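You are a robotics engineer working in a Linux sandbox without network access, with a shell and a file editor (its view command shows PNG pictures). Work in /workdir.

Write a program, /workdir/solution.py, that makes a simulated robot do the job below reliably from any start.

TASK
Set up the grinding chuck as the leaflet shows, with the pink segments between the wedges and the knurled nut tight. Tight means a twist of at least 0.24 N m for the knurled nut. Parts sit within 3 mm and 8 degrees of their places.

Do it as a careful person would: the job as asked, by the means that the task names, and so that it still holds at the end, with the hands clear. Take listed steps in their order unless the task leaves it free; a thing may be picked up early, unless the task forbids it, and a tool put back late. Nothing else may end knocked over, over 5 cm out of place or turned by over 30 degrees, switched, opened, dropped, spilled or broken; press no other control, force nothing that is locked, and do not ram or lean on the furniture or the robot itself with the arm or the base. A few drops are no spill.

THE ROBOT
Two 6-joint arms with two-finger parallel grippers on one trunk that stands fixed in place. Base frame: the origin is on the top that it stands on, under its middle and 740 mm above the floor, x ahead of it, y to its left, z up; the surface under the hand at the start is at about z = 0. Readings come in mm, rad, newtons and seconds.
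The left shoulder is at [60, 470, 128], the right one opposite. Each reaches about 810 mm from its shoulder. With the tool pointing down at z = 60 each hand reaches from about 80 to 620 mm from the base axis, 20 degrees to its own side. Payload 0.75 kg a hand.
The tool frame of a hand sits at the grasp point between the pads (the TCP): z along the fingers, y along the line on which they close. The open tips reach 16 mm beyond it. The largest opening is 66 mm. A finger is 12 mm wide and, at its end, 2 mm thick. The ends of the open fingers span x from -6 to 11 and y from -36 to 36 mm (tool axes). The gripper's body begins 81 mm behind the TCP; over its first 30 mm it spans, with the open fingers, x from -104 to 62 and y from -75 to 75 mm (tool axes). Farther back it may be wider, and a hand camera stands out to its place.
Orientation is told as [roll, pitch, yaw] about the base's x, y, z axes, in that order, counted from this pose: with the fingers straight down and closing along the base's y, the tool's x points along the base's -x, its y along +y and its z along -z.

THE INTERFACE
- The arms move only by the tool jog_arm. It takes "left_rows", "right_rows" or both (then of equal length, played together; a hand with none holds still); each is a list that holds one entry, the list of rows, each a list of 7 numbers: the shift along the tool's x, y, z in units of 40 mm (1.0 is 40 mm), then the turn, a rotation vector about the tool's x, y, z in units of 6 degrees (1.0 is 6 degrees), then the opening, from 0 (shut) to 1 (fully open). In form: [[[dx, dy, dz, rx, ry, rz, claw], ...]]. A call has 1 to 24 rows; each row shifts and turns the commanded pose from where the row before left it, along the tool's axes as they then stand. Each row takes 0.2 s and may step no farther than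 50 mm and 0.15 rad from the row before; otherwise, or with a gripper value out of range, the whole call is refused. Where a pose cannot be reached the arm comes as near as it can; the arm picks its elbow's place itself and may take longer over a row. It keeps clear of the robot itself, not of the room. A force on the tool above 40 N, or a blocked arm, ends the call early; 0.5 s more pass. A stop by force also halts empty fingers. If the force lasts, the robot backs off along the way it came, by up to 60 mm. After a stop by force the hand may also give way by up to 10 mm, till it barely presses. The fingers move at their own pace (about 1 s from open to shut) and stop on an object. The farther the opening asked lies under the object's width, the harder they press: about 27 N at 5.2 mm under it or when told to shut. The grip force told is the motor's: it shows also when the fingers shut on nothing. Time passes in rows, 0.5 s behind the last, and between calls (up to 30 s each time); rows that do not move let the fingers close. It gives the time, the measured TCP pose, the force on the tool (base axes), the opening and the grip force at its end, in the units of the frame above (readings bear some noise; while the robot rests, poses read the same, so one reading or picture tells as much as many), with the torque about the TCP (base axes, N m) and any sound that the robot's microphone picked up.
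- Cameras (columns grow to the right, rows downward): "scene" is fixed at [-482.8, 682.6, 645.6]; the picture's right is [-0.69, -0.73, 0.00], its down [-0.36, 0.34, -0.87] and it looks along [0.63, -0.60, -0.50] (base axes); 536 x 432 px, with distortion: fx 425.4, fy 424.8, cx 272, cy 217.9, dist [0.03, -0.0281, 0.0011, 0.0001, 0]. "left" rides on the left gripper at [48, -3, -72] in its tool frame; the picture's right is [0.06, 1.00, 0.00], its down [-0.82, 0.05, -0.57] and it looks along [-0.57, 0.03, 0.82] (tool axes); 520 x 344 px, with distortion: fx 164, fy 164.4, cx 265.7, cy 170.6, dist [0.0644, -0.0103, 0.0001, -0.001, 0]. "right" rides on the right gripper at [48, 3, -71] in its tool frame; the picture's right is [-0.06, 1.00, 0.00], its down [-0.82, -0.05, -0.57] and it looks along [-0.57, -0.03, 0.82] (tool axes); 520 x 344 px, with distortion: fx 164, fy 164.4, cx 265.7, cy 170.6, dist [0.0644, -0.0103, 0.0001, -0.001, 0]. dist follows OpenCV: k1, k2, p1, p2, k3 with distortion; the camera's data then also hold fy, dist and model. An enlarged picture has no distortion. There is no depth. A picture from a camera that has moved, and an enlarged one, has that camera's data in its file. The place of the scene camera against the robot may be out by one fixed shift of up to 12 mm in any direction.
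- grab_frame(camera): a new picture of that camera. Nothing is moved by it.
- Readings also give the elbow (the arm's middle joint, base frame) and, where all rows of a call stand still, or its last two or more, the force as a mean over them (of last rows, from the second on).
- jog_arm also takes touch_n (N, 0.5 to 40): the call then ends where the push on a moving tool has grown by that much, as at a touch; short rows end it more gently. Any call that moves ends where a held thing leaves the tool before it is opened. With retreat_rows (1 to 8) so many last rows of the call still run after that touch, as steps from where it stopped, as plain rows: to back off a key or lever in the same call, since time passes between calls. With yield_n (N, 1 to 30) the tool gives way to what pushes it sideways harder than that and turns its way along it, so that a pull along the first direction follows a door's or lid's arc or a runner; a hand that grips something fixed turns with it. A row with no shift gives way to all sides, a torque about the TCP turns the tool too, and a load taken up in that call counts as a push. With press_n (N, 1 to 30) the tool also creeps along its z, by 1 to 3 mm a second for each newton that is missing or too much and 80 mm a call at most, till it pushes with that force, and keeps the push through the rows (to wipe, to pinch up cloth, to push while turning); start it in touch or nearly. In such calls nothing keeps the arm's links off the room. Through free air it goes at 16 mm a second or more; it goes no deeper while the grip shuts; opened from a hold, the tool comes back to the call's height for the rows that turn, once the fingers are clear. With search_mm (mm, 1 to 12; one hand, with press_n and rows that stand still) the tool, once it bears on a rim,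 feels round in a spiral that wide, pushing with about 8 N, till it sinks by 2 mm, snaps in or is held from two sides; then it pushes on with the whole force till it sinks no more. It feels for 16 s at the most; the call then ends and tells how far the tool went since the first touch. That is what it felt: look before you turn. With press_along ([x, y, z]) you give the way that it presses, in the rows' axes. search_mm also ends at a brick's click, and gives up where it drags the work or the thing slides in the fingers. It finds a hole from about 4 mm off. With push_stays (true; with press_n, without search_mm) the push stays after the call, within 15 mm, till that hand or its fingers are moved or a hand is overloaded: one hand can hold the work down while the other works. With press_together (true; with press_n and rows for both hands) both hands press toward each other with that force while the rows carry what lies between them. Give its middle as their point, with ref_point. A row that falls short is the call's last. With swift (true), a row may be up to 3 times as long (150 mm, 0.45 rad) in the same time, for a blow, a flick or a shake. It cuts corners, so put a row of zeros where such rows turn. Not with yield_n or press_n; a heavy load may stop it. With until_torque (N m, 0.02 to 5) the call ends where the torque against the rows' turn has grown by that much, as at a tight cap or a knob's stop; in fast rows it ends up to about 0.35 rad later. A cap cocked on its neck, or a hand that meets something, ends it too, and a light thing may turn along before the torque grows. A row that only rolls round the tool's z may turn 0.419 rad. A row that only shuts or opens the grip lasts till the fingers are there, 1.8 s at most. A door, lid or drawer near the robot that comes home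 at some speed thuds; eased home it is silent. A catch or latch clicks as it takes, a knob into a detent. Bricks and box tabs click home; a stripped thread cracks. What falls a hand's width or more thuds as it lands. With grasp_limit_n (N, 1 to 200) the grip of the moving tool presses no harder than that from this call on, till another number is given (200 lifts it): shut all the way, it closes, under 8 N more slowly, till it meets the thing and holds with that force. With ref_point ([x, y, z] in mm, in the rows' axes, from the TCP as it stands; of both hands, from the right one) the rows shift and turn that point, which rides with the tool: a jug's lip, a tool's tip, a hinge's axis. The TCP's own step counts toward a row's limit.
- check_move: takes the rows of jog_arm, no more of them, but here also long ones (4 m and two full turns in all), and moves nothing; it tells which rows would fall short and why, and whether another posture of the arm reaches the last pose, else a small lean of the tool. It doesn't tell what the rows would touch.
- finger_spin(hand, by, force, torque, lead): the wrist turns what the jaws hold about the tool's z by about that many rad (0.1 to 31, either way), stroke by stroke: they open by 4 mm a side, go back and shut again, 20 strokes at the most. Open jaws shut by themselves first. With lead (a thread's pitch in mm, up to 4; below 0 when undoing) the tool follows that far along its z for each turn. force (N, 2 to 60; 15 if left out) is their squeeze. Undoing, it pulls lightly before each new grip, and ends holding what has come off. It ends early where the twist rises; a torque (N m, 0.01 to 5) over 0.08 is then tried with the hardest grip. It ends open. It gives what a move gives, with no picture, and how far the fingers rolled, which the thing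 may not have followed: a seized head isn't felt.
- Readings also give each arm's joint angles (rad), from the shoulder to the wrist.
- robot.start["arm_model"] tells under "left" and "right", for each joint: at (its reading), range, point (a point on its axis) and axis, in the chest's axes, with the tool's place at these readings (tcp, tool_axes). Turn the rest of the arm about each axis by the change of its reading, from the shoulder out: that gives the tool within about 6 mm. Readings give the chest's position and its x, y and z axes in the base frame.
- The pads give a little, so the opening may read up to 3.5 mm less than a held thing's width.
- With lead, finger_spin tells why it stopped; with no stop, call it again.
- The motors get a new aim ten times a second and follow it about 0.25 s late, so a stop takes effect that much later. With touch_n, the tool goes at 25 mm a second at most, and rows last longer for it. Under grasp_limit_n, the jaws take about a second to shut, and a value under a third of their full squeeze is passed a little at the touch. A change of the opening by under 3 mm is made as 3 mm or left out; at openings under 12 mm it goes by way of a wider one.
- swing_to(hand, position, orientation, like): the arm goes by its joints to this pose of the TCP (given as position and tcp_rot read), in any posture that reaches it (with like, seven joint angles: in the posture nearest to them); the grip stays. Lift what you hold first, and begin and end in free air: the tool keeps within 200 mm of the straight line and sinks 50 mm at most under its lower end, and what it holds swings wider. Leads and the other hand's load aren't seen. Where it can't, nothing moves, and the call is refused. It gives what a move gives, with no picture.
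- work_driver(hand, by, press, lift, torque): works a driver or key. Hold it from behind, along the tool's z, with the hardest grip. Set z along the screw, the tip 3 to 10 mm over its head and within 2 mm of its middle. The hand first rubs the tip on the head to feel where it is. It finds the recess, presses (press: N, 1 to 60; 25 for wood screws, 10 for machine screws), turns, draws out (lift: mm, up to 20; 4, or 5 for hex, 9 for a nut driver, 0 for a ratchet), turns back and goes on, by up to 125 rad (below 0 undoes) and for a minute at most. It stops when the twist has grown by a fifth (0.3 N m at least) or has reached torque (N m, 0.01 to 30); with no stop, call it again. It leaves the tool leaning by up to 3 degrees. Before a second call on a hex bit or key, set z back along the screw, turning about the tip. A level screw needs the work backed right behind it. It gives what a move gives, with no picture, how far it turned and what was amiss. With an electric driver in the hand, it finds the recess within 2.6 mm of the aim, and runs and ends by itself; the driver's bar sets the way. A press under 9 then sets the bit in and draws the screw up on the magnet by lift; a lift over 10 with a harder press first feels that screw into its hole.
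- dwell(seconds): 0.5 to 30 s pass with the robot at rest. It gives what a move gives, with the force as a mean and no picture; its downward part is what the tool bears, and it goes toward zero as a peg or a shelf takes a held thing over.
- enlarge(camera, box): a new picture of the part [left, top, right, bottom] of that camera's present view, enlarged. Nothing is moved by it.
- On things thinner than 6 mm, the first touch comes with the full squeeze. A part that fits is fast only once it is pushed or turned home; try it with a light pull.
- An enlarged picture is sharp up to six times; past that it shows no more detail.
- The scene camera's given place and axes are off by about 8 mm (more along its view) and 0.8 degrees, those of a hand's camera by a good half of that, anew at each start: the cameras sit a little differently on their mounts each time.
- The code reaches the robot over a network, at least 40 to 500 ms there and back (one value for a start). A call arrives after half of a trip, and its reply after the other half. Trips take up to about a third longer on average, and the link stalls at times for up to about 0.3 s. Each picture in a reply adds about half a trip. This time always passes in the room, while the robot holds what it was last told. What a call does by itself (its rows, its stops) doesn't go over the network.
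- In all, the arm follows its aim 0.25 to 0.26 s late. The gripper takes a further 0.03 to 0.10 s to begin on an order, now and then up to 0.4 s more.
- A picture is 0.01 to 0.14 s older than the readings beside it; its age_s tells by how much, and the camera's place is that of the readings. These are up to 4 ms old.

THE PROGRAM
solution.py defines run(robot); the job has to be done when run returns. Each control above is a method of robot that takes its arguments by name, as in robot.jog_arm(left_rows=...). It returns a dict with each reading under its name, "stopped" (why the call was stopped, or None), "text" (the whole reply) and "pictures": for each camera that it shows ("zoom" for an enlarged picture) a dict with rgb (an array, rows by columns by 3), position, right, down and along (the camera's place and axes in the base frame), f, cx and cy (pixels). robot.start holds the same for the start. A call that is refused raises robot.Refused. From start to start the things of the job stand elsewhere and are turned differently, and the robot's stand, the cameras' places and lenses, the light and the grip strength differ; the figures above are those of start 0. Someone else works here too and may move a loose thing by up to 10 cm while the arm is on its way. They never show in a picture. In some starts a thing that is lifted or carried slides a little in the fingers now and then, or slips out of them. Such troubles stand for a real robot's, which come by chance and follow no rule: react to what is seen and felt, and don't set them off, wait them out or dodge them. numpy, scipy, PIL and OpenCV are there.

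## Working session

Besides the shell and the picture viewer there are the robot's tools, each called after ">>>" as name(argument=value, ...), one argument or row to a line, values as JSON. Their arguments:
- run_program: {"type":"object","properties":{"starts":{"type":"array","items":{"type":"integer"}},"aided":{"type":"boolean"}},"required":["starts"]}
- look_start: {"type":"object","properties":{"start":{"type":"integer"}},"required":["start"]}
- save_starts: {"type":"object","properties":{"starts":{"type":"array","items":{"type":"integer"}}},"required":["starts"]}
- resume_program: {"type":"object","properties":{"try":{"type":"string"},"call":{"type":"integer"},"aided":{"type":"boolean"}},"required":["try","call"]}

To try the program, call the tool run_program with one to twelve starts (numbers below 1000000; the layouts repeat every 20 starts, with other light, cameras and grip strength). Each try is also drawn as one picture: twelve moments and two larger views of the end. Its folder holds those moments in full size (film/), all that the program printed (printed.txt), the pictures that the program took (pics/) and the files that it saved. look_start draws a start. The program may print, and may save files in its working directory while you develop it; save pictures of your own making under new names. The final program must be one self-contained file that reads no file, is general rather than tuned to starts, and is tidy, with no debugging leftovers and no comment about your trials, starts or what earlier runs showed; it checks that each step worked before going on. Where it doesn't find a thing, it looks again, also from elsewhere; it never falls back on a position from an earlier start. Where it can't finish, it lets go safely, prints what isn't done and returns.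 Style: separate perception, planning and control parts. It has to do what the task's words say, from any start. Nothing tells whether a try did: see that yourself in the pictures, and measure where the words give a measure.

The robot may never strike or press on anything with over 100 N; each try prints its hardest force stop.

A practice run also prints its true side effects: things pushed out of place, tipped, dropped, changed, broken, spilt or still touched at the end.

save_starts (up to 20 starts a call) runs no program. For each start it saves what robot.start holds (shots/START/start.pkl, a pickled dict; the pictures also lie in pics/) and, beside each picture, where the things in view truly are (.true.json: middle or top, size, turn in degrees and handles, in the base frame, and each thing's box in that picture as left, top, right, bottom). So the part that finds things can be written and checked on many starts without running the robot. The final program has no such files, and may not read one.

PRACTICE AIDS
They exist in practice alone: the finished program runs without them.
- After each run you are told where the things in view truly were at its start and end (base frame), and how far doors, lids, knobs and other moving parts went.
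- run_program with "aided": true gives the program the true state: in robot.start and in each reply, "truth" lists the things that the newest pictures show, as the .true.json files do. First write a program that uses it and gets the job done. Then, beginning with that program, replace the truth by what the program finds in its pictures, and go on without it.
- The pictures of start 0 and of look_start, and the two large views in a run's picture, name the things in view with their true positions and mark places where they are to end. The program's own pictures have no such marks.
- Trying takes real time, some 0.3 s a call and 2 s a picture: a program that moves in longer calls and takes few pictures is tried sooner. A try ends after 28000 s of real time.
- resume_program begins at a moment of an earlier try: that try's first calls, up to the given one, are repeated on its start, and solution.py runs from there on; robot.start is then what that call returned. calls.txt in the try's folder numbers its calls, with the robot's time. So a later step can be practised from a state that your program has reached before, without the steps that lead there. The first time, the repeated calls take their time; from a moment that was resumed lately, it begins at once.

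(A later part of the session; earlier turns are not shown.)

```bash
cd /workdir; cat src/f_plan.py
```

```text
# ------------------------------------------------------------------------------------ planning

ROOMY = 10.0


class Obstacle:
    """The convex hull of some points, grown by a margin."""

    def __init__(self, corners, margin=0.0):
        corners = corners.reshape(-1, 3)
        planes = np.unique(ConvexHull(corners).equations.round(3), axis=0)
        self.normals, self.offsets = planes[:, :3].T, planes[:, 3] - margin
        self.low, self.high = corners.min(0) - margin - 2 * ROOMY, corners.max(0) + margin + 2 * ROOMY


def room(obstacles, balls):
    """The least distance from obstacles to balls (x, y, z, radius), up to ROOMY."""
    least, low, high = ROOMY, balls[:, :3].min(0), balls[:, :3].max(0)
    for o in obstacles:
        if (low < o.high).all() and (high > o.low).all():
            near = balls[((balls[:, :3] > o.low) & (balls[:, :3] < o.high)).all(1)]
            least = ((near[:, :3] @ o.normals + o.offsets).max(1) - near[:, 3]).min(initial=least)
    return least


def box_balls(box, step, radius):
    sides = [np.linspace(a, b, int((b - a) / step) + 2) for a, b in zip(box[::2], box[1::2])]
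    points = np.stack(np.meshgrid(*sides), -1).reshape(-1, 3)
    points = points[((points == box[::2]) | (points == box[1::2])).any(1)]
    return np.c_[points, np.full(len(points), radius)]


def finger_balls():
    rings = [(-1.65 - 0.354 * h, 8.45 + 0.196 * h, 0, 1.6 + 0.46 * h, TIP - h, 0.1 * h) for h in range(0, 60, 4)]
    rings += [(-22, 28, 0, 32, z, 5) for z in range(-45, -85, -8)]
    return np.vstack([box_balls(np.array([*ring[:5], ring[4]]), 8, ring[5]) for ring in rings])


FINGER = np.unique(finger_balls(), axis=0)
PALM = np.vstack([box_balls(np.array(box), 12, 5) for box in (
    (-28, 28, -75, 75, -102, -80), (-104, -28, -25, 25, -142, -100), (28, 62, -10, 12, -90, -66), (-30, 30, -30, 30, -230, -100))])
ROBOT = [Obstacle(loft, 4) for loft in ROBOT_LOFTS]


def hand_balls(gap):
    finger = FINGER + [0, gap / 2, 0, 0]
    return np.vstack([PALM, finger, finger * [1, -1, 1, 1]])


def moved(T, balls):
    return np.c_[apply(T, balls[:, :3]), balls[:, 3]]


class Part:
    """A part that lies somewhere; seat is the number of its place on the chuck once it is there."""

    def __init__(self, kind, T, seat=None):
        lowest = apply(T, kind.solid.corners)[:, 2].min()
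        T = raised(T, -lowest) if lowest < 7 else T
        self.kind, self.pose, self.seat = kind, T, seat
        self.triangles, self.middle = apply(T, kind.solid.triangles), apply(T, kind.middle)
        self.obstacle = Obstacle(apply(T, kind.solid.corners))

    def matches(self, T):
        """Whether the part at another pose would take nearly the same room."""
        corners = apply(T, self.kind.solid.corners)
        return (corners @ self.obstacle.normals + self.obstacle.offsets).max() < 4

    def views(self):
        """Its pose, and that of the same part upside down if it is alike at both ends."""
        return [self.pose] + [self.pose @ self.kind.flip] * (self.kind is not STAR)


class World:
    """What is known to be on the table.

    setbacks are the (arm, hand pose, weight) of moves that failed; slack is how far the fingers may be planned to brush things.
    """

    def __init__(self):
        self.chuck, self.leaflet, self.slack = None, None, 0
        self.parts, self.furniture, self.chuck_body, self.setbacks = [], [], [], []

    def furnish(self, chuck, leaflet):
        """Put chuck and leaflet in their places; what is on the chuck goes along."""
        self.parts = self.loose() + [Part(p.kind, chuck @ p.kind.seats[p.seat], p.seat) for p in self.seated()]
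        self.chuck, self.leaflet = chuck, leaflet
        self.chuck_body = [Obstacle(apply(chuck, column(78, 23)))]
        self.furniture = [Obstacle(apply(chuck, column(5, 68))), Obstacle(apply(leaflet, LEAFLET.corners), 8)]

    def loose(self, kind=None):
        return [p for p in self.parts if p.seat is None and kind in (None, p.kind)]

    def seated(self, kind=None):
        return [p for p in self.parts if p.seat is not None and kind in (None, p.kind)]

    def forget(self, part):
        self.parts = [p for p in self.parts if p is not part]

    def free_seats(self, kind):
        return sorted(set(range(len(kind.seats))) - {p.seat for p in self.seated(kind)})

    def next_kind(self):
        """The first kind of which a part is still to be put in; with the star on, those under it are out of reach."""
        return next((kind for kind in KINDS[2 * bool(self.seated(STAR)):] if self.free_seats(kind)), None)

    def missing(self):
        return [kind for kind in KINDS if len(self.loose(kind)) < len(self.free_seats(kind))]

    def in_chuck(self, points):
        """Whether any of these points lies well inside the chuck's steel."""
        x, y, z = apply(inv(self.chuck), points).T
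        return ((np.hypot(x, y) < 72) & (z < 8)).any()

    def faces_near(self, T, skip=None):
        """The triangles of the parts that may hide what is at a pose."""
        return np.vstack([NO_TRIANGLES] + [p.triangles for p in self.parts if p is not skip and apart(p.pose, T) < 110])

    def known_faces(self):
        return np.vstack([ROBOT_FACES, apply(self.leaflet, LEAFLET.triangles), *(p.triangles for p in self.parts)])

    def assembly(self, skip=None):
        """The chuck with what is on it, in its own frame."""
        return Group([(CHUCK, pose())] + [(p.kind.solid, inv(self.chuck) @ p.pose) for p in self.seated() if p is not skip])

    def room(self, arm, joints, balls, skip=None, firmness=1):
        """The room round a hand; that to the table and the chuck, whose places are sure, counts firmness times."""
        true, read = moved(arm.calibration.hand(joints), balls), moved(arm.chain.forward(joints), balls)
        firm = min((true[:, 2] - true[:, 3]).min(), room(self.chuck_body + [p.obstacle for p in self.seated() if p is not skip], true))
        return min(firmness * (firm + self.slack), room(ROBOT, read) + 4,
                   room(ROBOT + self.furniture + [p.obstacle for p in self.loose() if p is not skip], true) + self.slack)

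    def setback(self, arm, hand):
        """The extra cost of a hand pose at which the arm has failed; it grows fast with the number of failures."""
        return 2 * sum(weight for other, T, weight in self.setbacks
                       if other is arm and np.linalg.norm((T - hand)[:3, 3]) < 4 and angle_between(T, hand) < 5) ** 2


class Grasp:
    """A hand pose in a part's frame: the pads touch at contact and close along the y axis of frame, tilted about it.

    The fingertips reach beyond contact by depth.
    """

    def __init__(self, contact, frame, tilt, width, cost=0.0, pad=3.4, depth=5):
        self.contact, self.width, self.cost = np.array(contact), width, cost
        self.hand = pose(contact) @ frame @ pitched(tilt) @ pose([-pad, 0, depth - TIP])


TILTS = (0, *(sign * tilt for tilt in (12, 24, 35, 45, 55, 67, 78, 90, 102, 114) for sign in (1, -1)))


def block_grasps(height, aside, edge, width):
    """By the inner and outer face, in their middle or aside; else by the two outer edges; else by the tapered sides."""
    ways = ((-0.25, 0, 90, 20.5, 0), (-0.3, aside, 90, 20.3, 10), (-0.3, -aside, 90, 20.3, 10),
            (edge, 0, 0, width, 14), (-3, 0, 0, width - 3, 25))
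    return [Grasp([x, y, height], hand_down([0, 0, 0], yaw + flip), tilt, across, cost)
            for x, y, yaw, across, cost in ways for flip in (0, 180) for tilt in TILTS]


def stray_wedge_grasps():
    """For a wedge that lies: by top and bottom; and, where it lies deep, with the very fingertips."""
    ends, faces = [pitched(90) @ yawed(yaw) for yaw in (90, -90)], [hand_down([0, 0, 0], yaw) for yaw in (90, -90)]
    ways = ((ends, 22, 15, 5), (ends, 22, 35, -1), (faces, 20.5, 35, -1), (ends, 22, 55, -6), (faces, 20.5, 55, -6))
    return [Grasp(WEDGE.middle, frame, tilt, width, cost, depth=depth)
            for frames, width, cost, depth in ways for frame in frames for tilt in range(0, 360, 15)]


def ring_grasps(height, width, tilts, pad=3.4):
    return [Grasp(UP * height, hand_down([0, 0, 0], yaw), tilt, width, pad=pad) for yaw in range(0, 360, 30) for tilt in tilts]


GRASPS = {WEDGE: block_grasps(17, 6, 8.4, 30) + stray_wedge_grasps(), SEGMENT: block_grasps(44, 9, 7, 41),
          STAR: ring_grasps(11.5, 30, TILTS[:5]), WASHER: ring_grasps(7.2, 24, TILTS[:11]), NUT: ring_grasps(8.5, 32, TILTS[:11], pad=0)}
PICK_PLAY, RELEASE_PLAY = 14, 10


def straight_up(arm, joints, height):
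    """Joint waypoints from a posture towards that with the hand this much higher, as far as the arm can go."""
    hand, path = arm.calibration.hand(joints), [joints]
    for rise in np.linspace(0, height, int(abs(height) / 25) + 2)[1:]:
        joints = arm.calibration.joints(raised(hand, rise), joints)
        if not arm.chain.allows(joints):
            break
        path.append(joints)
    return path


def lean_cost(hand):
    return 0.075 * lean_of(hand) + 0.002 * lean_of(hand) ** 2


def awkwardness(world, arm, T, grasp, play, skip):
    """The cost of coming straight down to hold a part at T, the fingers wider by play; infinite where there is no room."""
    hand = T @ grasp.hand
    joints = arm.calibration.joints(hand) if lean_of(hand) < 68 and arm.sign * hand[1, 3] > -140 else None
    if not arm.chain.allows(joints, 0.2):
        return np.inf
    balls = hand_balls(grasp.width + play)
    least = world.room(arm, joints, np.vstack([balls, hand_balls(grasp.width)[len(PALM):]]), skip, 10)
    path = straight_up(arm, joints, 70) if least > 0 else []
    if len(path) < 4:
        return np.inf
    least = min(least, *(world.room(arm, q, balls, skip, 10) for q in path[1:]))
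    strain = lean_cost(hand) + 0.5 * joints[5] ** 2 + 0.2 * max(0, -arm.sign * hand[1, 3] - 60) + 50 * max(0, 0.9 - joints[2])
    return np.inf if least < 0 else 0.3 * (9 - min(9, least)) ** 2 + strain + world.setback(arm, hand)


class Transfer:
    """One arm's job of taking a part, seen as lying at start, to a goal pose; seat is None for a goal on the table."""

    def __init__(self, cost, arm, part, start, grasp, seat, goal):
        self.cost, self.arm, self.part, self.start = cost, arm, part, start
        self.grasp, self.seat, self.goal = grasp, seat, goal


def cheapest_transfer(world, arms, parts, goals, most_lean=68):
    """The best way to take any of the parts, all of one kind, to any of the (cost, seat, pose) goals; None if there is none.

    The goals differ only in place and yaw.
    """
    best, some_goal = Transfer(np.inf, *[None] * 6), goals[0][2]
    grasps = [(g.cost + lean_cost(some_goal @ g.hand), g) for g in GRASPS[parts[0].kind] if lean_of(some_goal @ g.hand) < most_lean]
    for (bound, grasp), arm in itertools.product(sorted(grasps, key=lambda entry: entry[0]), arms):
        options = [(awkwardness(world, arm, T, grasp, PICK_PLAY, p) + (arm.sign * T[1, 3] < 0) * 20, p, T)
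                   for p in parts for T in p.views() if bound + lean_cost(T @ grasp.hand) < best.cost]
        cost, part, start = min(options, key=lambda option: option[0], default=(np.inf, None, None))
        for total, seat, goal in goals:
            if total + cost + bound < best.cost:
                total += cost + grasp.cost + awkwardness(world, arm, goal, grasp, RELEASE_PLAY, part)
                if total < best.cost:
                    best = Transfer(total, arm, part, start, grasp, seat, goal)
    return best if best.arm else None


def seat_goals(world, kind):
    """The free seats; the cramped ones beside the robot's post are to be filled first, while there is a choice of parts."""
    turns = range(0, 360, {0: 90, 60: 60, 360: 360}[kind.repeat])
    seats = [(seat, world.chuck @ kind.seats[seat]) for seat in world.free_seats(kind)]
    seats.sort(key=lambda entry: apart(entry[1], pose()))
    return [(2 * rank, seat, T @ yawed(a)) for rank, (seat, T) in enumerate(seats) for a in turns]


def openness(world, T, skip):
    """How far a place is from the chuck, the robot's post and the loose parts."""
    others = [(p.pose, p.kind.radius) for p in world.loose() if p is not skip] + [(world.chuck, 78), (pose(), 50)]
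    return min(110, *(apart(T, other) - radius for other, radius in others))


def free_spot(world, side, near, skip):
    """The roomiest place on the table to the left (side 1) or right (-1) of the chuck, preferably near a pose."""
    spots = [pose([x, side * y, 0]) for x in range(100, 221, 20) for y in range(120, 301, 20)]
    return max(spots, key=lambda T: openness(world, T, skip) - 0.02 * apart(T, near))


def to_seat(world, arms, parts, most_lean):
    return cheapest_transfer(world, arms, parts, seat_goals(world, parts[0].kind), 1 if parts[0].kind is NUT else most_lean)


def to_table(world, arms, part, rest, sequel):
    """The best way to put a part at a free spot, resting like rest, counting the transfer that sequel plans from there."""
    spot = free_spot(world, 1 if part.middle[1] > world.chuck[1, 3] else -1, part.pose, part)
    there = [Part(part.kind, spot @ yawed(yaw) @ rest) for yaw in range(0, 360 if part.kind.repeat == 360 else 1, 45)]
    goals = [(onward.cost, None, onward.part.pose) for onward in map(sequel, there) if onward]
    return cheapest_transfer(world, arms, [part], goals) if goals else None


def stand_up(world, arms, part):
    return to_table(world, arms, part, pose(), lambda there: to_seat(world, arms, [there], 15))


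def lay_out(world, arms, part):
    """Move a part that cannot be stood up from where it lies to where it can."""
    rests = sorted(part.kind.lying, key=lambda rest: -max(rest[2, :3] @ T[2, :3] for T in part.views()))
    return next(filter(None, (to_table(world, arms, part, rest, lambda there: stand_up(world, arms, there)) for rest in rests)), None)


def set_down_pose(world, arm, kind, grasp, near):
    """A pose on the table, upright if possible, in which a part that is held with this grasp can be left."""
    spot = free_spot(world, arm.sign, near, None)
    rests = [pose()] + [rest @ flip for rest in kind.lying for flip in (pose(), kind.flip)]
    return min((spot @ yawed(yaw) @ rest for rest in rests for yaw in range(0, 360, 45)),
               key=lambda T: awkwardness(world, arm, T, grasp, RELEASE_PLAY, None) - 30 * T[2, 2])


class Shove:
    """One arm's job of pushing a part over the table with its fingertips, from one hand pose to another."""

    HANDS = [Grasp([0, 0, 0], yawed(side) @ pitched(lean) @ hand_down([0, 0, 0], yaw - side), 0, 12, depth=0)
             for lean, side in [(0, 0), *itertools.product((15, 30), range(0, 360, 90))] for yaw in (0, 180)]

    def __init__(self, cost, arm, part, grasp, path):
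        self.cost, self.arm, self.part, self.gap = cost, arm, part, grasp.width
        self.start, self.end = path[0] @ grasp.hand, path[-1] @ grasp.hand


def free_run(world, part, way):
    """How far, up to 70 mm, a part can slide this way and end clear of everything."""
    obstacles = ROBOT + world.chuck_body + world.furniture + [p.obstacle for p in world.parts if p is not part]
    points, rooms, run = apply(part.pose, part.kind.solid.points[::3]), [], 0
    for length in range(0, 71, 10):
        rooms.append(room(obstacles, np.c_[points + way * length, np.zeros(len(points))]))
        if rooms[-1] > 5 and min(rooms) > min(rooms[0], 0) - 2 and 60 < (part.middle + way * length)[0] < 290:
            run = length
    return run


def shoves(world, arms, part):
    """The ways to push a part that lies on the table."""
    corners = apply(part.pose, part.kind.solid.corners)
    for heading in range(0, 360 if corners[:, 2].min() < 3 else 0, 15):
        way = yawed(heading)[:3, 0]
        run, rear = free_run(world, part, way), ((corners - part.middle) @ way).min()
        gain = openness(world, pose(part.middle + way * run), part)
        for arm, grasp, run_up in itertools.product(arms, Shove.HANDS, (9, 18) if run >= 30 else ()):
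            behind = np.r_[(part.middle + way * (rear - run_up))[:2], np.clip(part.middle[2] - 2, 4, 9)]
            path, cost = [yawed(heading, behind + way * length) for length in np.linspace(0, run + run_up - 8, 4)], 0
            for T in path:
                cost += awkwardness(world, arm, T, grasp, 0, None if T is path[0] else part) if cost < np.inf else 0
            if cost < np.inf:
                yield Shove(cost - gain, arm, part, grasp, path)


def choose_transfer(world, arms, kind):
    """Take a part straight to a seat if that can be done well; else first into the open; else clear a neighbour away.

    A part that no grasp fits is pushed into the open.
    """
    parts = [p for p in world.loose(kind) if apart(pose(p.middle), world.chuck) < 85] or world.loose(kind)
    direct = to_seat(world, arms, parts, 40)
    if direct and direct.cost < 30:
        return direct
    staged = next(filter(None, (stand_up(world, arms, part) for part in parts)), None)
    if direct or staged:
        return direct if direct and (not staged or direct.cost < staged.cost + 5) else staged
    gaps = {p: min(apart(pose(p.middle), pose(q.middle)) for q in parts) - p.kind.radius for p in world.loose() if p not in parts}
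    neighbours = sorted((p for p in gaps if gaps[p] < 75), key=gaps.get)
    for part in parts + neighbours:
        transfer = part in neighbours and stand_up(world, arms, part) or lay_out(world, arms, part)
        if transfer:
            return transfer
    return min((shove for part in parts for shove in shoves(world, arms, part)), key=lambda shove: shove.cost, default=None)


def plan_transfer(world, arms, kind):
    for world.slack in (0, 1.5, 3):
        transfer = choose_transfer(world, arms, kind)
        if transfer:
            return transfer
    raise Trouble(f"there is no room to grasp the {kind.name}")


def plan_route(world, arm, goal, load=None):
    """Joint waypoints to a hand pose: straight up, across and straight down, no higher than needed."""
    end = arm.calibration.joints(goal)
    if not arm.chain.allows(end):
        raise Blocked(f"the {arm.side} arm cannot reach its target")
    bare = hand_balls(arm.gap)
    balls = bare if load is None else np.vstack([bare, np.c_[load, np.full(len(load), 2)]])

    def least_room(path):
        return min(world.room(arm, q, balls) for a, b in zip(path, path[1:])
                   for q in np.linspace(a, b, int(np.abs((b - a) * [500, 500, 400, 250, 250, 110]).sum() / 20) + 2))

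    best, at_ends = (-np.inf, None), min(world.room(arm, q, bare) for q in (arm.joints, end))
    for rise, by_hub in itertools.product((0, 20, 45, 75, 120, -50, -100), (False, True)):
        height = max(max(arm.hand[2, 3], goal[2, 3]) + rise, min(arm.hand[2, 3], goal[2, 3]))
        up, down = (straight_up(arm, q, max(0, height - T[2, 3])) for q, T in ((arm.joints, arm.hand), (end, goal)))
        hub = arm.calibration.joints(hand_down([170, arm.sign * 190, min(height, 260)], 0))
        via = [np.r_[hub[:5], leg[-1][5]] for leg in (up, down)] * by_hub
        legs = [world.room(arm, q, bare) + 5 for q in up[1:] + down[1:]]
        least = min([least_room([up[-1], *via, down[-1]]), *legs])
        if least > best[0] + 1:
            best = (least, up[1:] + via + down[::-1])
        if best[0] > 8:
            break
    if best[0] < min(0, at_ends) - 3:
        raise Blocked(f"there is no free way for the {arm.side} arm")
    return best[1]
```

```bash
cd /workdir; cat src/g_arm.py src/i_hand.py
```

```text
# ------------------------------------------------------------------------------------- control

FULL_GAP = 65.9


class Friction:
    """How far each joint's command must lead the joint for it to move: sag and friction, estimated as it goes."""

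    SCATTER = np.array([1.5, 3, 4, 2.2, 3.5, 3]) / 1000

    def __init__(self):
        self.state = np.zeros((6, 2))
        self.covariance = np.tile(np.diag([0.002, 0.0012]) ** 2, (6, 1, 1))

    def lead(self, chain, joints, way):
        pivots = chain.links(joints)[1]
        reach = np.linalg.norm(pivots[4, :2] - pivots[0, :2])
        sag = np.array([0, 4.3 - 0.06 * reach, -6, 0, -0.5, 0]) / 1000
        band = np.array([2.2, 5.5 + 0.0276 * reach, 7, 1.4, 3, 3.2]) / 1000
        return sag + self.state[:, 0] + way * np.maximum(band + self.state[:, 1], 0.3 * band)

    def learn(self, way, shortfall, travel):
        self.covariance += np.diag([0.0005, 0.0003]) ** 2 + min(1, travel) * np.diag([0.002, 0.0007]) ** 2
        for j in np.flatnonzero(way):
            h = np.array([1, way[j]])
            gain = self.covariance[j] @ h / (h @ self.covariance[j] @ h + self.SCATTER[j] ** 2)
            self.state[j] += gain * shortfall[j]
            self.covariance[j] -= np.outer(gain, h @ self.covariance[j])


class Arm:
    """One arm with its gripper and camera, steered in joint space round the friction of its joints."""

    STILL = np.array([0.4, 0.8, 0.5, 1.0, 1.0, 2.0]) / 1000

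    def __init__(self, robot, side):
        self.robot, self.side, self.sign = robot, side, 1 if side == "left" else -1
        self.chain, self.friction = Chain(robot.start, side), Friction()
        self.lens = robot.start["pictures"][side]
        self.read(robot.start)
        self.calibration = Calibration(self.chain, inv(self.chain.forward(self.joints)) @ self.camera_pose(self.lens))
        self.command, self.claw = self.joints.copy(), min(1.0, self.gap / FULL_GAP)

    @staticmethod
    def camera_pose(data):
        return pose(data["position"], squared(np.array([data["right"], data["down"], data["along"]]).T))

    @property
    def hand(self):
        return self.calibration.hand(self.joints)

    def read(self, reply):
        rotation = Rotation.from_euler("xyz", reply[self.side + "_tcp_rot"]).as_matrix() @ FINGERS_DOWN
        rough = np.array(reply[self.side + "_joint angles"])[JOINTS]
        joints = self.chain.inverse(pose(reply[self.side + "_position"], rotation), rough)
        self.joints = rough if joints is None else joints
        self.gap, self.twist = reply[self.side + "_finger_gap"], reply[self.side + "_moment"][2]
        return reply

    def resync(self):
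        """Put the robot's hidden commanded pose where this program believes it to be. Only in free air."""
        joints, T = self.joints, self.chain.forward(self.joints)
        with contextlib.suppress(self.robot.Refused):
            self.read(self.robot.swing_to(
                hand=self.side, position=T[:3, 3].tolist(), like=np.insert(joints, 2, 0).tolist(),
                orientation=Rotation.from_matrix(T[:3, :3] @ FINGERS_DOWN).as_euler("xyz").tolist()))
            self.command, self.friction = joints, Friction()

    def rows(self, commands):
        """The rows that lead from each of these joint commands to the next."""
        poses = [self.chain.forward(joints) for joints in commands]
        steps = [untwist(inv(a) @ b) for a, b in zip(poses, poses[1:])]
        return [np.r_[step[:3] / 40, np.degrees(step[3:]) / 6, self.claw].tolist() for step in steps]

    def play(self, commands, pace, rest=0):
        """Send joint commands as rows of at most pace mm, then rest rows that stand still."""
        path = [self.command]
        for command in commands:
            quarters = np.array(self.rows(np.linspace(path[-1], command, 5)))[:, :6].reshape(4, 2, 3)
            count = max(4 * (np.linalg.norm(quarters, axis=2) * [40 / pace, 0.8]).max(), np.abs(command - path[-1]).max() / 0.13)
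            path += list(np.linspace(path[-1], command, int(count) + 2)[1:])
        path += path[-1:] * rest
        for first in range(0, len(path) - 1, 24):
            stopped = self.jog(path[first + 1:first + 25])
            if stopped:
                raise Trouble(f"the {self.side} arm {stopped.split(';')[0]}")

    def jog(self, commands, **options):
        """Gives why the move was stopped, or None. After a stop the robot's command is its measured pose."""
        path = [self.command, *commands]
        try:
            reply = self.read(self.robot.jog_arm(**{self.side + "_rows": [self.rows(path)]}, **options))
        except self.robot.Refused as refusal:
            raise Trouble(f"the {self.side} arm refused a move: {refusal}") from refusal
        self.command = self.joints if reply["stopped"] else commands[-1]
        shortfall = re.search(r"out of reach\D*(\d+)(?:.*?short by ([\d.]+))?", reply["text"])
        if shortfall:
            row = min(int(shortfall[1]), len(commands))
            before, after = path[row - 1:row + 1]
            length = np.linalg.norm((self.chain.forward(after) - self.chain.forward(before))[:3, 3])
            self.command = after + (before - after) * min(1, float(shortfall[2] or 0) / max(length, 0.1))
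            raise Blocked(f"the {self.side} arm fell short of its target")
        return reply["stopped"]

    def reaches(self, target):
        return bool(self.chain.allows(self.calibration.joints(target), 0.15))

    def may_go(self, target):
        """Ask the robot whether it would let the hand go straight to a pose."""
        try:
            commands, _, _ = self.led(self.straight(target))
        except Blocked:
            return False
        return "fall short" not in self.robot.check_move(**{self.side + "_rows": [self.rows([self.command, *commands])]})["text"]

    @property
    def wrist(self):
        """The wrist's roll, clockwise as seen from above."""
        return self.joints[5] * self.chain.mirror

    def roll(self, angle, **options):
        """Turn the wrist alone, clockwise; tells whether it was stopped."""
        steps = np.linspace(0, angle * self.chain.mirror, int(abs(angle) / 0.33) + 2)[1:]
        return bool(self.jog([self.command + np.eye(6)[5] * step for step in steps], **options))

    def led(self, waypoints):
        """Commands that lead each joint through waypoints by its friction; also the joints' last way and their goal."""
        commands, here, way = [], self.joints, None
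        for goal in waypoints:
            before, way = way, np.sign(goal - here) * (np.abs(goal - here) > self.STILL)
            if before is None or (way != before).any():
                commands.append(here + self.friction.lead(self.chain, here, way))
            here = np.where(way, goal, here)
            commands.append(here + self.friction.lead(self.chain, here, way))
        return commands, way, here

    def follow(self, waypoints, pace=30, learn=True):
        commands, way, goal = self.led(waypoints)
        travel = np.linalg.norm((goal - self.joints)[:5])
        self.play(commands, pace, rest=1)
        if learn:
            self.friction.learn(way, goal - self.joints, travel)

    def go(self, target):
        """Move the hand by the shortest way of the joints. Only high above the table."""
        joints = self.calibration.joints(target)
        if not self.chain.allows(joints):
            raise Blocked(f"the {self.side} arm cannot reach its target")
        self.follow([joints])

    def relax(self):
        """Take the push out of the joints."""
        with contextlib.suppress(Blocked):
            self.play([self.joints + self.friction.lead(self.chain, self.joints, 0)], 30, 1)

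    def straight(self, target):
        """Joint waypoints on the straight line to a hand pose."""
        start, joints, waypoints = self.hand, self.joints, []
        step = untwist(inv(start) @ target)
        for share in np.linspace(0, 1, int(np.linalg.norm(step[:3]) / 25) + 2)[1:]:
            joints = self.calibration.joints(start @ twist(share * step), joints)
            if joints is None:
                raise Blocked(f"the {self.side} arm cannot reach its target")
            waypoints.append(joints)
        return waypoints

    def line(self, target, pace=15, learn=True):
        self.follow(self.straight(target), pace, learn)

    def lift(self, height, pace=12):
        """Raise the hand; slantwise away from the robot's post where the robot allows no other way."""
        top = raised(self.hand, height)
        x, y = unit(top[:2, 3])
        targets = [pose([out * x - round_ * y, out * y + round_ * x, 0]) @ top
                   for out, round_ in ((0, 0), (4, 0), (8, 5), (8, -5), (20, 0))]
        self.line(top if apart(top, pose()) > 130 else next(filter(self.may_go, targets), targets[-1]), pace)

    def withdraw(self, gap):
        """Open to at least this gap and get into free air, whatever stops the hand on its way."""
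        for _ in range(4):
            with contextlib.suppress(Trouble):
                self.grip(max(gap, self.gap))
                self.lift(np.clip(120 - self.hand[2, 3], 15, 70))
                break
        self.resync()

    def miss(self, target, point=UP * TIP):
        """How far a point of the hand (its frame) is from its target: sideways, upward, and in degrees."""
        shift = apply(self.hand, point) - apply(target, point)
        return np.linalg.norm(shift[:2]), shift[2], angle_between(target, self.hand)

    def settle(self, target, sideways=0.6, upward=1.0, point=UP * TIP):
        """Correct the hand's pose till it is within these bounds; tells whether it came within twice of them."""
        for _ in range(8):
            aside, above, turned = self.miss(target, point)
            if aside < sideways and abs(above) < upward and turned < 0.8:
                return True
            with contextlib.suppress(Blocked):
                self.line(target)
        aside, above, _ = self.miss(target, point)
        return aside < 2 * sideways and abs(above) < 2 * upward

    def grip(self, gap):
        """Open or shut the fingers while the joints stay where they are."""
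        self.claw = float(np.clip(gap / FULL_GAP, 0, 1))
        self.play([], 30, 2)

    def box_round(self, points, border):
        """The 3:2 box of the camera's view that shows these points of the room, border rad wider."""
        local = apply(inv(self.hand @ self.calibration.mount), points)
        ray = local[:, :2] / np.maximum(local[:, 2:], 10)
        r2 = np.minimum((ray * ray).sum(1, keepdims=True), 3)
        pixels = self.lens["f"] * ray * (1 + self.lens["dist"][0] * r2 + self.lens["dist"][1] * r2 * r2)
        pixels += [self.lens["cx"], self.lens["cy"]]
        full = np.array(self.lens["rgb"].shape[1::-1])
        low, high = (np.clip(p, 0, full) for p in (pixels.min(0) - border * self.lens["f"], pixels.max(0) + border * self.lens["f"]))
        size = np.minimum(np.array([1.5, 1]) * max(58, *((high - low) / [1.5, 1])), full)
        corner = np.clip((low + high - size) / 2, 0, full - size)
        return np.r_[corner, corner + size]

    def shoot(self, *boxes):
        pictures = [self.robot.enlarge(camera=self.side, box=[int(v) for v in box])["pictures"]["zoom"] for box in boxes]
        return Shot([Picture(p) for p in pictures], self.joints, self.gap, self.calibration)


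# --------------------------------------------------------------------- control: handling parts

TIGHT = 0.24
WRIST_RANGE = 2.85


class Handler:
    """Carries out one transfer. held is the part's pose in the hand's frame while the fingers are shut on it."""

    def __init__(self, lookout, transfer):
        self.lookout, self.world = lookout, lookout.world
        self.arm, self.part, self.kind, self.grasp = transfer.arm, transfer.part, transfer.part.kind, transfer.grasp
        self.start, self.seat, self.held = transfer.start, transfer.seat, None
        self.bound_for = self.start @ self.grasp.hand
        self.goal = transfer.goal if self.seat is None else inv(self.world.chuck) @ transfer.goal

    # Seeing

    def close_box(self, T):
        return self.arm.box_round(apply(T, self.kind.solid.corners), 0.07)

    def chuck_box(self):
        return self.arm.box_round(apply(self.world.chuck, CHUCK.corners), 0.03)

    def see_part(self, shot, T):
        """The pose of the part that is to be picked, fitted from one near it."""
        found = fit_loose_part([shot], self.kind, [T], self.world.faces_near(T, self.part))
        if self.part not in self.world.parts or found.score < 0.3:
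            self.world.forget(self.part)
            raise Trouble(f"the {self.kind.name} is not where it was")
        seen = Part(self.kind, found.pose)
        if np.isinf(awkwardness(self.world, self.arm, seen.pose, self.grasp, PICK_PLAY - 5, self.part)):
            self.world.forget(self.part)
            self.world.parts.append(seen)
            raise Trouble(f"there is less room round the {self.kind.name} than it seemed")
        return found.pose

    def see_held(self, shot):
        """Find how the part sits between the fingers, where it may have slid or turned."""
        T, axes, pad = shot.hand @ self.held, np.kron(np.eye(2), self.held[:3, :3]), pose([3, 0, TIP - 5])
        slid = [shot.hand @ pad @ pose([x, 0, z]) @ pitched(a) @ inv(pad) @ self.held
                for x, z in ((0, 0), (0, 5), (0, 10), (5, 3), (-5, 3)) for a in (0, -12, 12, -25, 25)]
        found = refit(shot, self.kind.solid, T, axes.T @ doubt(4, 0.7, 4, 1.5, 6, 2) @ axes, self.world.faces_near(T), slid)
        if found.score < 0.3 or not self.holding():
            raise Trouble(f"the {self.kind.name} is not between the fingers as it should be")
        self.held = inv(shot.hand) @ found.pose

    def holding(self):
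        return self.arm.claw == 0 and -5 < self.arm.gap - self.grasp.width < 3

    def aim(self):
        """Look at the held part and its goal; gives the hand pose that puts it there."""
        shot = self.arm.shoot(self.close_box(self.arm.hand @ self.held), *[self.chuck_box()] * (self.seat is not None))
        self.see_held(shot)
        frame = pose() if self.seat is None else self.lookout.see_chuck(shot, apply(shot.hand @ self.held, self.kind.solid.triangles))
        return frame @ self.goal @ inv(self.held)

    def miss(self, target):
        return self.arm.miss(target, self.held[:3, 3])

    def check_seat(self):
        T = self.world.chuck @ self.goal
        shot = self.arm.shoot(self.close_box(T), self.chuck_box())
        chuck = self.lookout.see_chuck(shot, apply(T, self.kind.solid.triangles))
        if not self.lookout.check_seat(shot, chuck, self.kind, self.seat):
            raise Trouble(f"the {self.kind.name} does not sit right")

    # Picking

    def pick(self):
        arm, T = self.arm, self.start
        hand = T @ self.grasp.hand
        arm.grip(self.grasp.width + PICK_PLAY)
        self.lookout.travel(arm, raised(hand, max(45, 100 - hand[2, 3])))
        shot = arm.shoot(self.close_box(T), arm.box_round(column(90, 1, T[:2, 3]).reshape(-1, 3), 0))
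        self.lookout.take_in(shot)
        T = self.see_part(shot, T)
        hand = T @ self.grasp.hand
        if not arm.may_go(hand):
            raise Blocked(f"the hand would meet the robot at the {self.kind.name}")
        arm.line(raised(hand, apply(T, self.kind.solid.corners)[:, 2].max() + 12 - apply(hand, UP * TIP)[2]))
        T = self.see_part(arm.shoot(self.close_box(T)), T)
        hand = T @ self.grasp.hand
        arm.settle(raised(hand, arm.miss(hand)[1]), 1.5, 4)
        arm.line(raised(hand, 5), 10)
        self.world.forget(self.part)
        if not arm.settle(hand, 1.1, 1.2):
            raise Trouble(f"the fingers do not get round the {self.kind.name}")
        arm.relax()
        arm.grip(0)
        if not self.holding():
            raise Trouble(f"the fingers did not shut on the {self.kind.name}")
        self.held = pose([0, -apply(inv(arm.hand) @ T, self.grasp.contact)[1], 0]) @ inv(arm.hand) @ T
        hand = arm.hand
        arm.lift(20, 10)
        try:
            self.see_held(arm.shoot(self.close_box(arm.hand @ self.held)))
        except Trouble:
            if self.holding():
                self.lower(hand, 0)
            self.held = None
            raise

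    # Placing

    def carry(self, height):
        """Bring the part to this height above its goal; gives the hand pose for the goal itself, as far as it is known."""
        target = (pose() if self.seat is None else self.world.chuck) @ self.goal @ inv(self.held)
        self.lookout.travel(self.arm, raised(target, height), apply(self.held, self.kind.solid.points[::4]))
        return target

    def line_up(self, height):
        """Bring the part exactly above its goal, by sight; gives the hand pose for the goal itself."""
        bounds = (2.5, 4, 2.5) if self.seat is None else (0.9, 3, 1.0)
        for _ in range(4):
            target = self.aim()
            if np.all(np.abs(self.miss(raised(target, height))) < bounds):
                return target
            self.arm.settle(raised(target, height), 0.6 * bounds[0], 2, self.held[:3, 3])
        return target

    def lower(self, target, overshoot):
        """Go straight down in short steps till the part is there or is held up."""
        height = self.miss(target)[1]
        for goal in np.linspace(height, -overshoot, int(max(0, height + overshoot) / 5.5) + 2)[1:]:
            self.arm.line(raised(target, goal), 8, learn=False)
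            if self.miss(target)[1] > goal + 6:
                return self.arm.play([], 30, 4)

    def let_go(self):
        self.arm.relax()
        self.arm.grip(self.arm.gap + RELEASE_PLAY)
        self.held = None
        self.arm.lift(45)

    def stand_on_table(self):
        target = self.carry(12)
        with contextlib.suppress(Trouble):
            target = self.line_up(12)
        self.lower(target, 1.5)
        self.let_go()
        self.world.parts.append(Part(self.kind, self.goal))

    def goes_in(self, target):
        """Lower the part into its seat; tells whether it got there."""
        self.lower(target, 2)
        aside, above, _ = self.miss(self.aim())
        return aside < 2 and above < 4

    def lift_out(self, height):
        self.arm.lift(height - self.miss(self.world.chuck @ self.goal @ inv(self.held))[1], 10)

    def insert(self):
        """Put the part in its place, lifting it and aiming anew where it catches."""
        hover = self.kind.entry + 9
        self.carry(hover)
        for _ in range(4):
            if self.goes_in(self.line_up(hover)):
                return
            self.lift_out(hover)
        raise Trouble(f"the {self.kind.name} does not go into its place")

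    # The whole transfer

    def carry_out(self):
        self.pick()
        self.bound_for = (pose() if self.seat is None else self.world.chuck) @ self.goal @ self.grasp.hand
        if self.seat is None:
            return self.stand_on_table()
        self.insert()
        self.let_go()
        self.check_seat()

    def recover(self):
        """After trouble: stand a part that is still held on the table, free the hand, and see what became of the chuck."""
        arm, seat, at_chuck = self.arm, self.seat, apart(self.arm.hand, self.world.chuck) < 100
        if self.held is not None and self.holding():
            with contextlib.suppress(Trouble):
                arm.lift(25, 10)
                self.seat, self.goal = None, set_down_pose(self.world, arm, self.kind, self.grasp, arm.hand)
                self.stand_on_table()
        if self.held is not None and self.holding():
            with contextlib.suppress(Trouble):
                self.lower(raised(arm.hand, -apply(arm.hand @ self.held, self.kind.solid.corners)[:, 2].min()), 0)
        arm.withdraw(self.grasp.width + RELEASE_PLAY)
        if at_chuck:
            self.lookout.inspect(arm, [(self.kind, seat)] * (seat is not None))


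class NutHandler(Handler):
    """Starts the nut on its thread. It is only ever turned clockwise on the stud, so the wrist is wound back beforehand."""

    def insert(self):
        joints = self.arm.calibration.joints(self.world.chuck @ self.goal @ inv(self.held))
        self.goal = self.goal @ yawed(np.degrees(WRIST_RANGE + joints[5] * self.arm.chain.mirror))
        super().insert()

    def on_stud(self):
        aside, above, _ = self.miss(self.aim())
        return aside < 2 and above < NUT.entry + 1.5

    def goes_in(self, target):
        """Set the nut on the stud and give it one stroke; tells whether it then withstands a light pull."""
        self.lower(raised(target, NUT.entry), 2)
        if not self.on_stud():
            return False
        self.arm.roll(WRIST_RANGE - self.arm.wrist, until_torque=0.15)
        self.arm.line(raised(self.arm.hand, 6), 8, learn=False)
        return self.on_stud()

    def lift_out(self, height):
        super().lift_out(height)
        self.arm.roll(-WRIST_RANGE - self.arm.wrist)


class Shover:
    """Carries out one shove."""

    def __init__(self, lookout, shove):
        self.lookout, self.shove, self.arm, self.bound_for = lookout, shove, shove.arm, shove.start

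    def carry_out(self):
        arm, shove, world = self.arm, self.shove, self.lookout.world
        arm.grip(shove.gap)
        self.lookout.travel(arm, raised(shove.start, 45))
        world.forget(shove.part)
        arm.settle(raised(shove.start, 45), 1.5, 4)
        arm.line(raised(shove.start, 5), 10)
        if not arm.settle(shove.start, 1.5, 1.5):
            raise Trouble(f"the fingers do not get behind the {shove.part.kind.name}")
        arm.line(shove.end, 10, learn=False)
        arm.lift(60)
        world.setbacks.append((arm, shove.start, 1))
        self.lookout.search(arm.hand)

    def recover(self):
        self.arm.withdraw(self.shove.gap)


class Tightener:
    """Runs the nut down the stud, stroke by stroke, and tightens it.

    nut is its pose as it was seen last, and twist is the most that it has withstood.
    """

    GRASP, OPEN = Grasp(UP * 3, hand_down([0, 0, 0], 0), 0, 32, pad=0), 52

    def __init__(self, lookout, arm):
        self.lookout, self.arm, self.twist = lookout, arm, 0.0
        self.nut = raised(lookout.world.chuck @ NUT.seats[0], NUT.entry - 2)

    def see_nut(self):
        """Gives the hand pose, at the present yaw, that has the nut in the middle of the fingers."""
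        shot = self.arm.shoot(self.arm.box_round(apply(self.nut, NUT.solid.corners), 0.1))
        others = [pose(shift) @ self.nut for shift in itertools.product((0, -4, 4), repeat=3)]
        found = refit(shot, NUT.solid, self.nut, doubt(2, 2, 3, 0.5, 0.5, 1), NO_TRIANGLES, others, 0.55)
        if found.score < 0.4:
            raise Trouble("the nut is not where it was")
        self.nut = pose(found.pose[:3, 3])
        return hand_down(self.nut[:3, 3] + UP * self.GRASP.hand[2, 3], yaw_of(self.arm.hand) + 180)

    def wind_back(self):
        self.arm.grip(self.OPEN)
        self.arm.roll(-WRIST_RANGE - self.arm.wrist)

    def approach(self):
        self.nut[:2, 3] = self.lookout.world.chuck[:2, 3]
        self.lookout.travel(self.arm, view_of(self.arm, self.nut, 0, self.nut[2, 3] + 50, 0))
        self.wind_back()
        self.arm.settle(raised(self.see_nut(), 25), 1.5, 4)
        self.arm.line(raised(self.see_nut(), 3), 10)

    def regrip(self):
        """Open, turn back, and centre the open fingers on the nut."""
        self.wind_back()
        if not self.arm.settle(self.see_nut(), 1.0, 2.0):
            raise Trouble("the fingers do not get round the nut")
        self.arm.relax()

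    def stroke(self):
        """Turn the nut as far as the wrist goes; tells whether it resisted.

        Near its seat this is done step by step, since fingers that slide on round a stopped nut lose it.
        """
        arm, steps = self.arm, 18 if self.nut[2, 3] < NUT.seats[0][2, 3] + 1.5 else 1
        angle = (WRIST_RANGE - arm.wrist) / steps
        return any(arm.roll(angle, until_torque=0.15) or arm.twist > 0.2 or apart(arm.hand, self.nut) > 4 for _ in range(steps))

    def run_down(self):
        """Give the nut whole turns of the wrist till it resists."""
        self.approach()
        for _ in range(10):
            self.regrip()
            self.arm.grip(0)
            if self.stroke():
                return self.arm.withdraw(self.OPEN)
        raise Trouble("the nut turns without end")

    def creep(self, steps):
        """Turn on in small steps and give the twist that is read after each."""
        for _ in range(steps):
            if self.arm.roll(0.06):
                raise Trouble("the hand was stopped while it turned the nut")
            yield self.arm.twist

    def strain(self):
        """Turn slowly till the nut resists well beyond tight or the fingers begin to slide round it.

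        Gives the greatest steady twist, less the wrist's friction.
        """
        friction = np.mean(list(self.creep(4)))
        self.arm.grip(0)
        readings, best, start = [], 0.0, self.arm.hand
        for reading in self.creep(50):
            readings.append(reading - friction)
            best = max(best, np.sum(readings[-3:]) / 3)
            if best > 1.5 * TIGHT or apart(self.arm.hand, start) > 4:
                break
        return best

    def tighten(self):
        self.approach()
        for _ in range(4):
            self.regrip()
            if self.nut[2, 3] > NUT.seats[0][2, 3] + 2:
                raise Trouble("the nut sticks above its place")
            self.twist = max(self.twist, self.strain())
            if self.twist > 1.3 * TIGHT:
                break
        self.arm.withdraw(self.OPEN)


# ------------------------------------------------------------------------------------- the job

def transfer_one(lookout, kind):
    """Plan and carry out one transfer of a part of this kind; gives the arm that worked."""
    world = lookout.world
    if not world.loose(kind):
        raise Trouble(f"a {kind.name} is nowhere to be seen")
    transfer = plan_transfer(world, lookout.arms, kind)
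    if isinstance(transfer, Shove):
        handler = Shover(lookout, transfer)
    else:
        handler = (NutHandler if kind is NUT and transfer.seat is not None else Handler)(lookout, transfer)
    try:
        handler.carry_out()
    except Trouble as trouble:
        print(f"Trying again: {trouble}.")
        world.setbacks.append((handler.arm, handler.bound_for, np.inf if isinstance(trouble, Blocked) else 1))
        handler.recover()
        lookout.search(handler.arm.hand)
    return handler.arm


def assemble(lookout):
    """Bring the parts onto the chuck in the leaflet's order; gives the arm that is out at work."""
    world = lookout.world
    lookout.search(world.chuck)
    for _ in range(60):
        kind = world.next_kind()
        if kind is None:
            return max(lookout.arms, key=lambda arm: apart(arm.hand, parked_pose(arm)))
        if kind in world.missing():
            lookout.search(world.chuck)
        arm = transfer_one(lookout, kind)
        if kind is SEGMENT and world.next_kind() is STAR:
            lookout.inspect(arm)
    raise Trouble(f"too many tries with the {kind.name} failed")


def screw_down(lookout, arm):
    """Gives the twist that the nut took."""
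    tightener = Tightener(lookout, arm)
    for _ in range(4):
        try:
            tightener.run_down()
            tightener.tighten()
        except Trouble as trouble:
            print(f"Trying again: {trouble}.")
            arm.withdraw(tightener.OPEN)
        lookout.inspect(arm, [] if tightener.twist else [(NUT, 0)])
        if not lookout.world.seated(NUT):
            raise Trouble("the nut is not on its stud")
        if tightener.twist >= TIGHT:
            break
    return tightener.twist


def set_up_chuck(lookout):
    """Do the job; where it comes to a halt, go on from a fresh look at the table. Gives the twist that the nut took."""
    for tries_left in (2, 1, 0):
        try:
            return screw_down(lookout, assemble(lookout))
        except Trouble as trouble:
            if not tries_left:
                raise
            print(f"Looking round anew: {trouble}.")
        lookout.world.parts = lookout.world.seated()
        for arm in lookout.arms:
            arm.withdraw(arm.gap)


def run(robot):
    world, twist_taken = World(), 0.0
    lookout = Lookout([Arm(robot, side) for side in ("right", "left")], world)
    try:
        lookout.prepare()
        twist_taken = set_up_chuck(lookout)
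    except (Trouble, robot.Refused) as trouble:
        print(f"Giving up: {trouble}.")
    for kind in KINDS:
        if world.free_seats(kind):
            print(f"Not done: {len(world.free_seats(kind))} x {kind.name} not in place.")
    if twist_taken < TIGHT:
        print(f"Not done: the nut is not known to be tight; it took {twist_taken:.2f} N m.")
    for arm in lookout.arms:
        with contextlib.suppress(Trouble):
            arm.follow(plan_route(world, arm, parked_pose(arm)))
```

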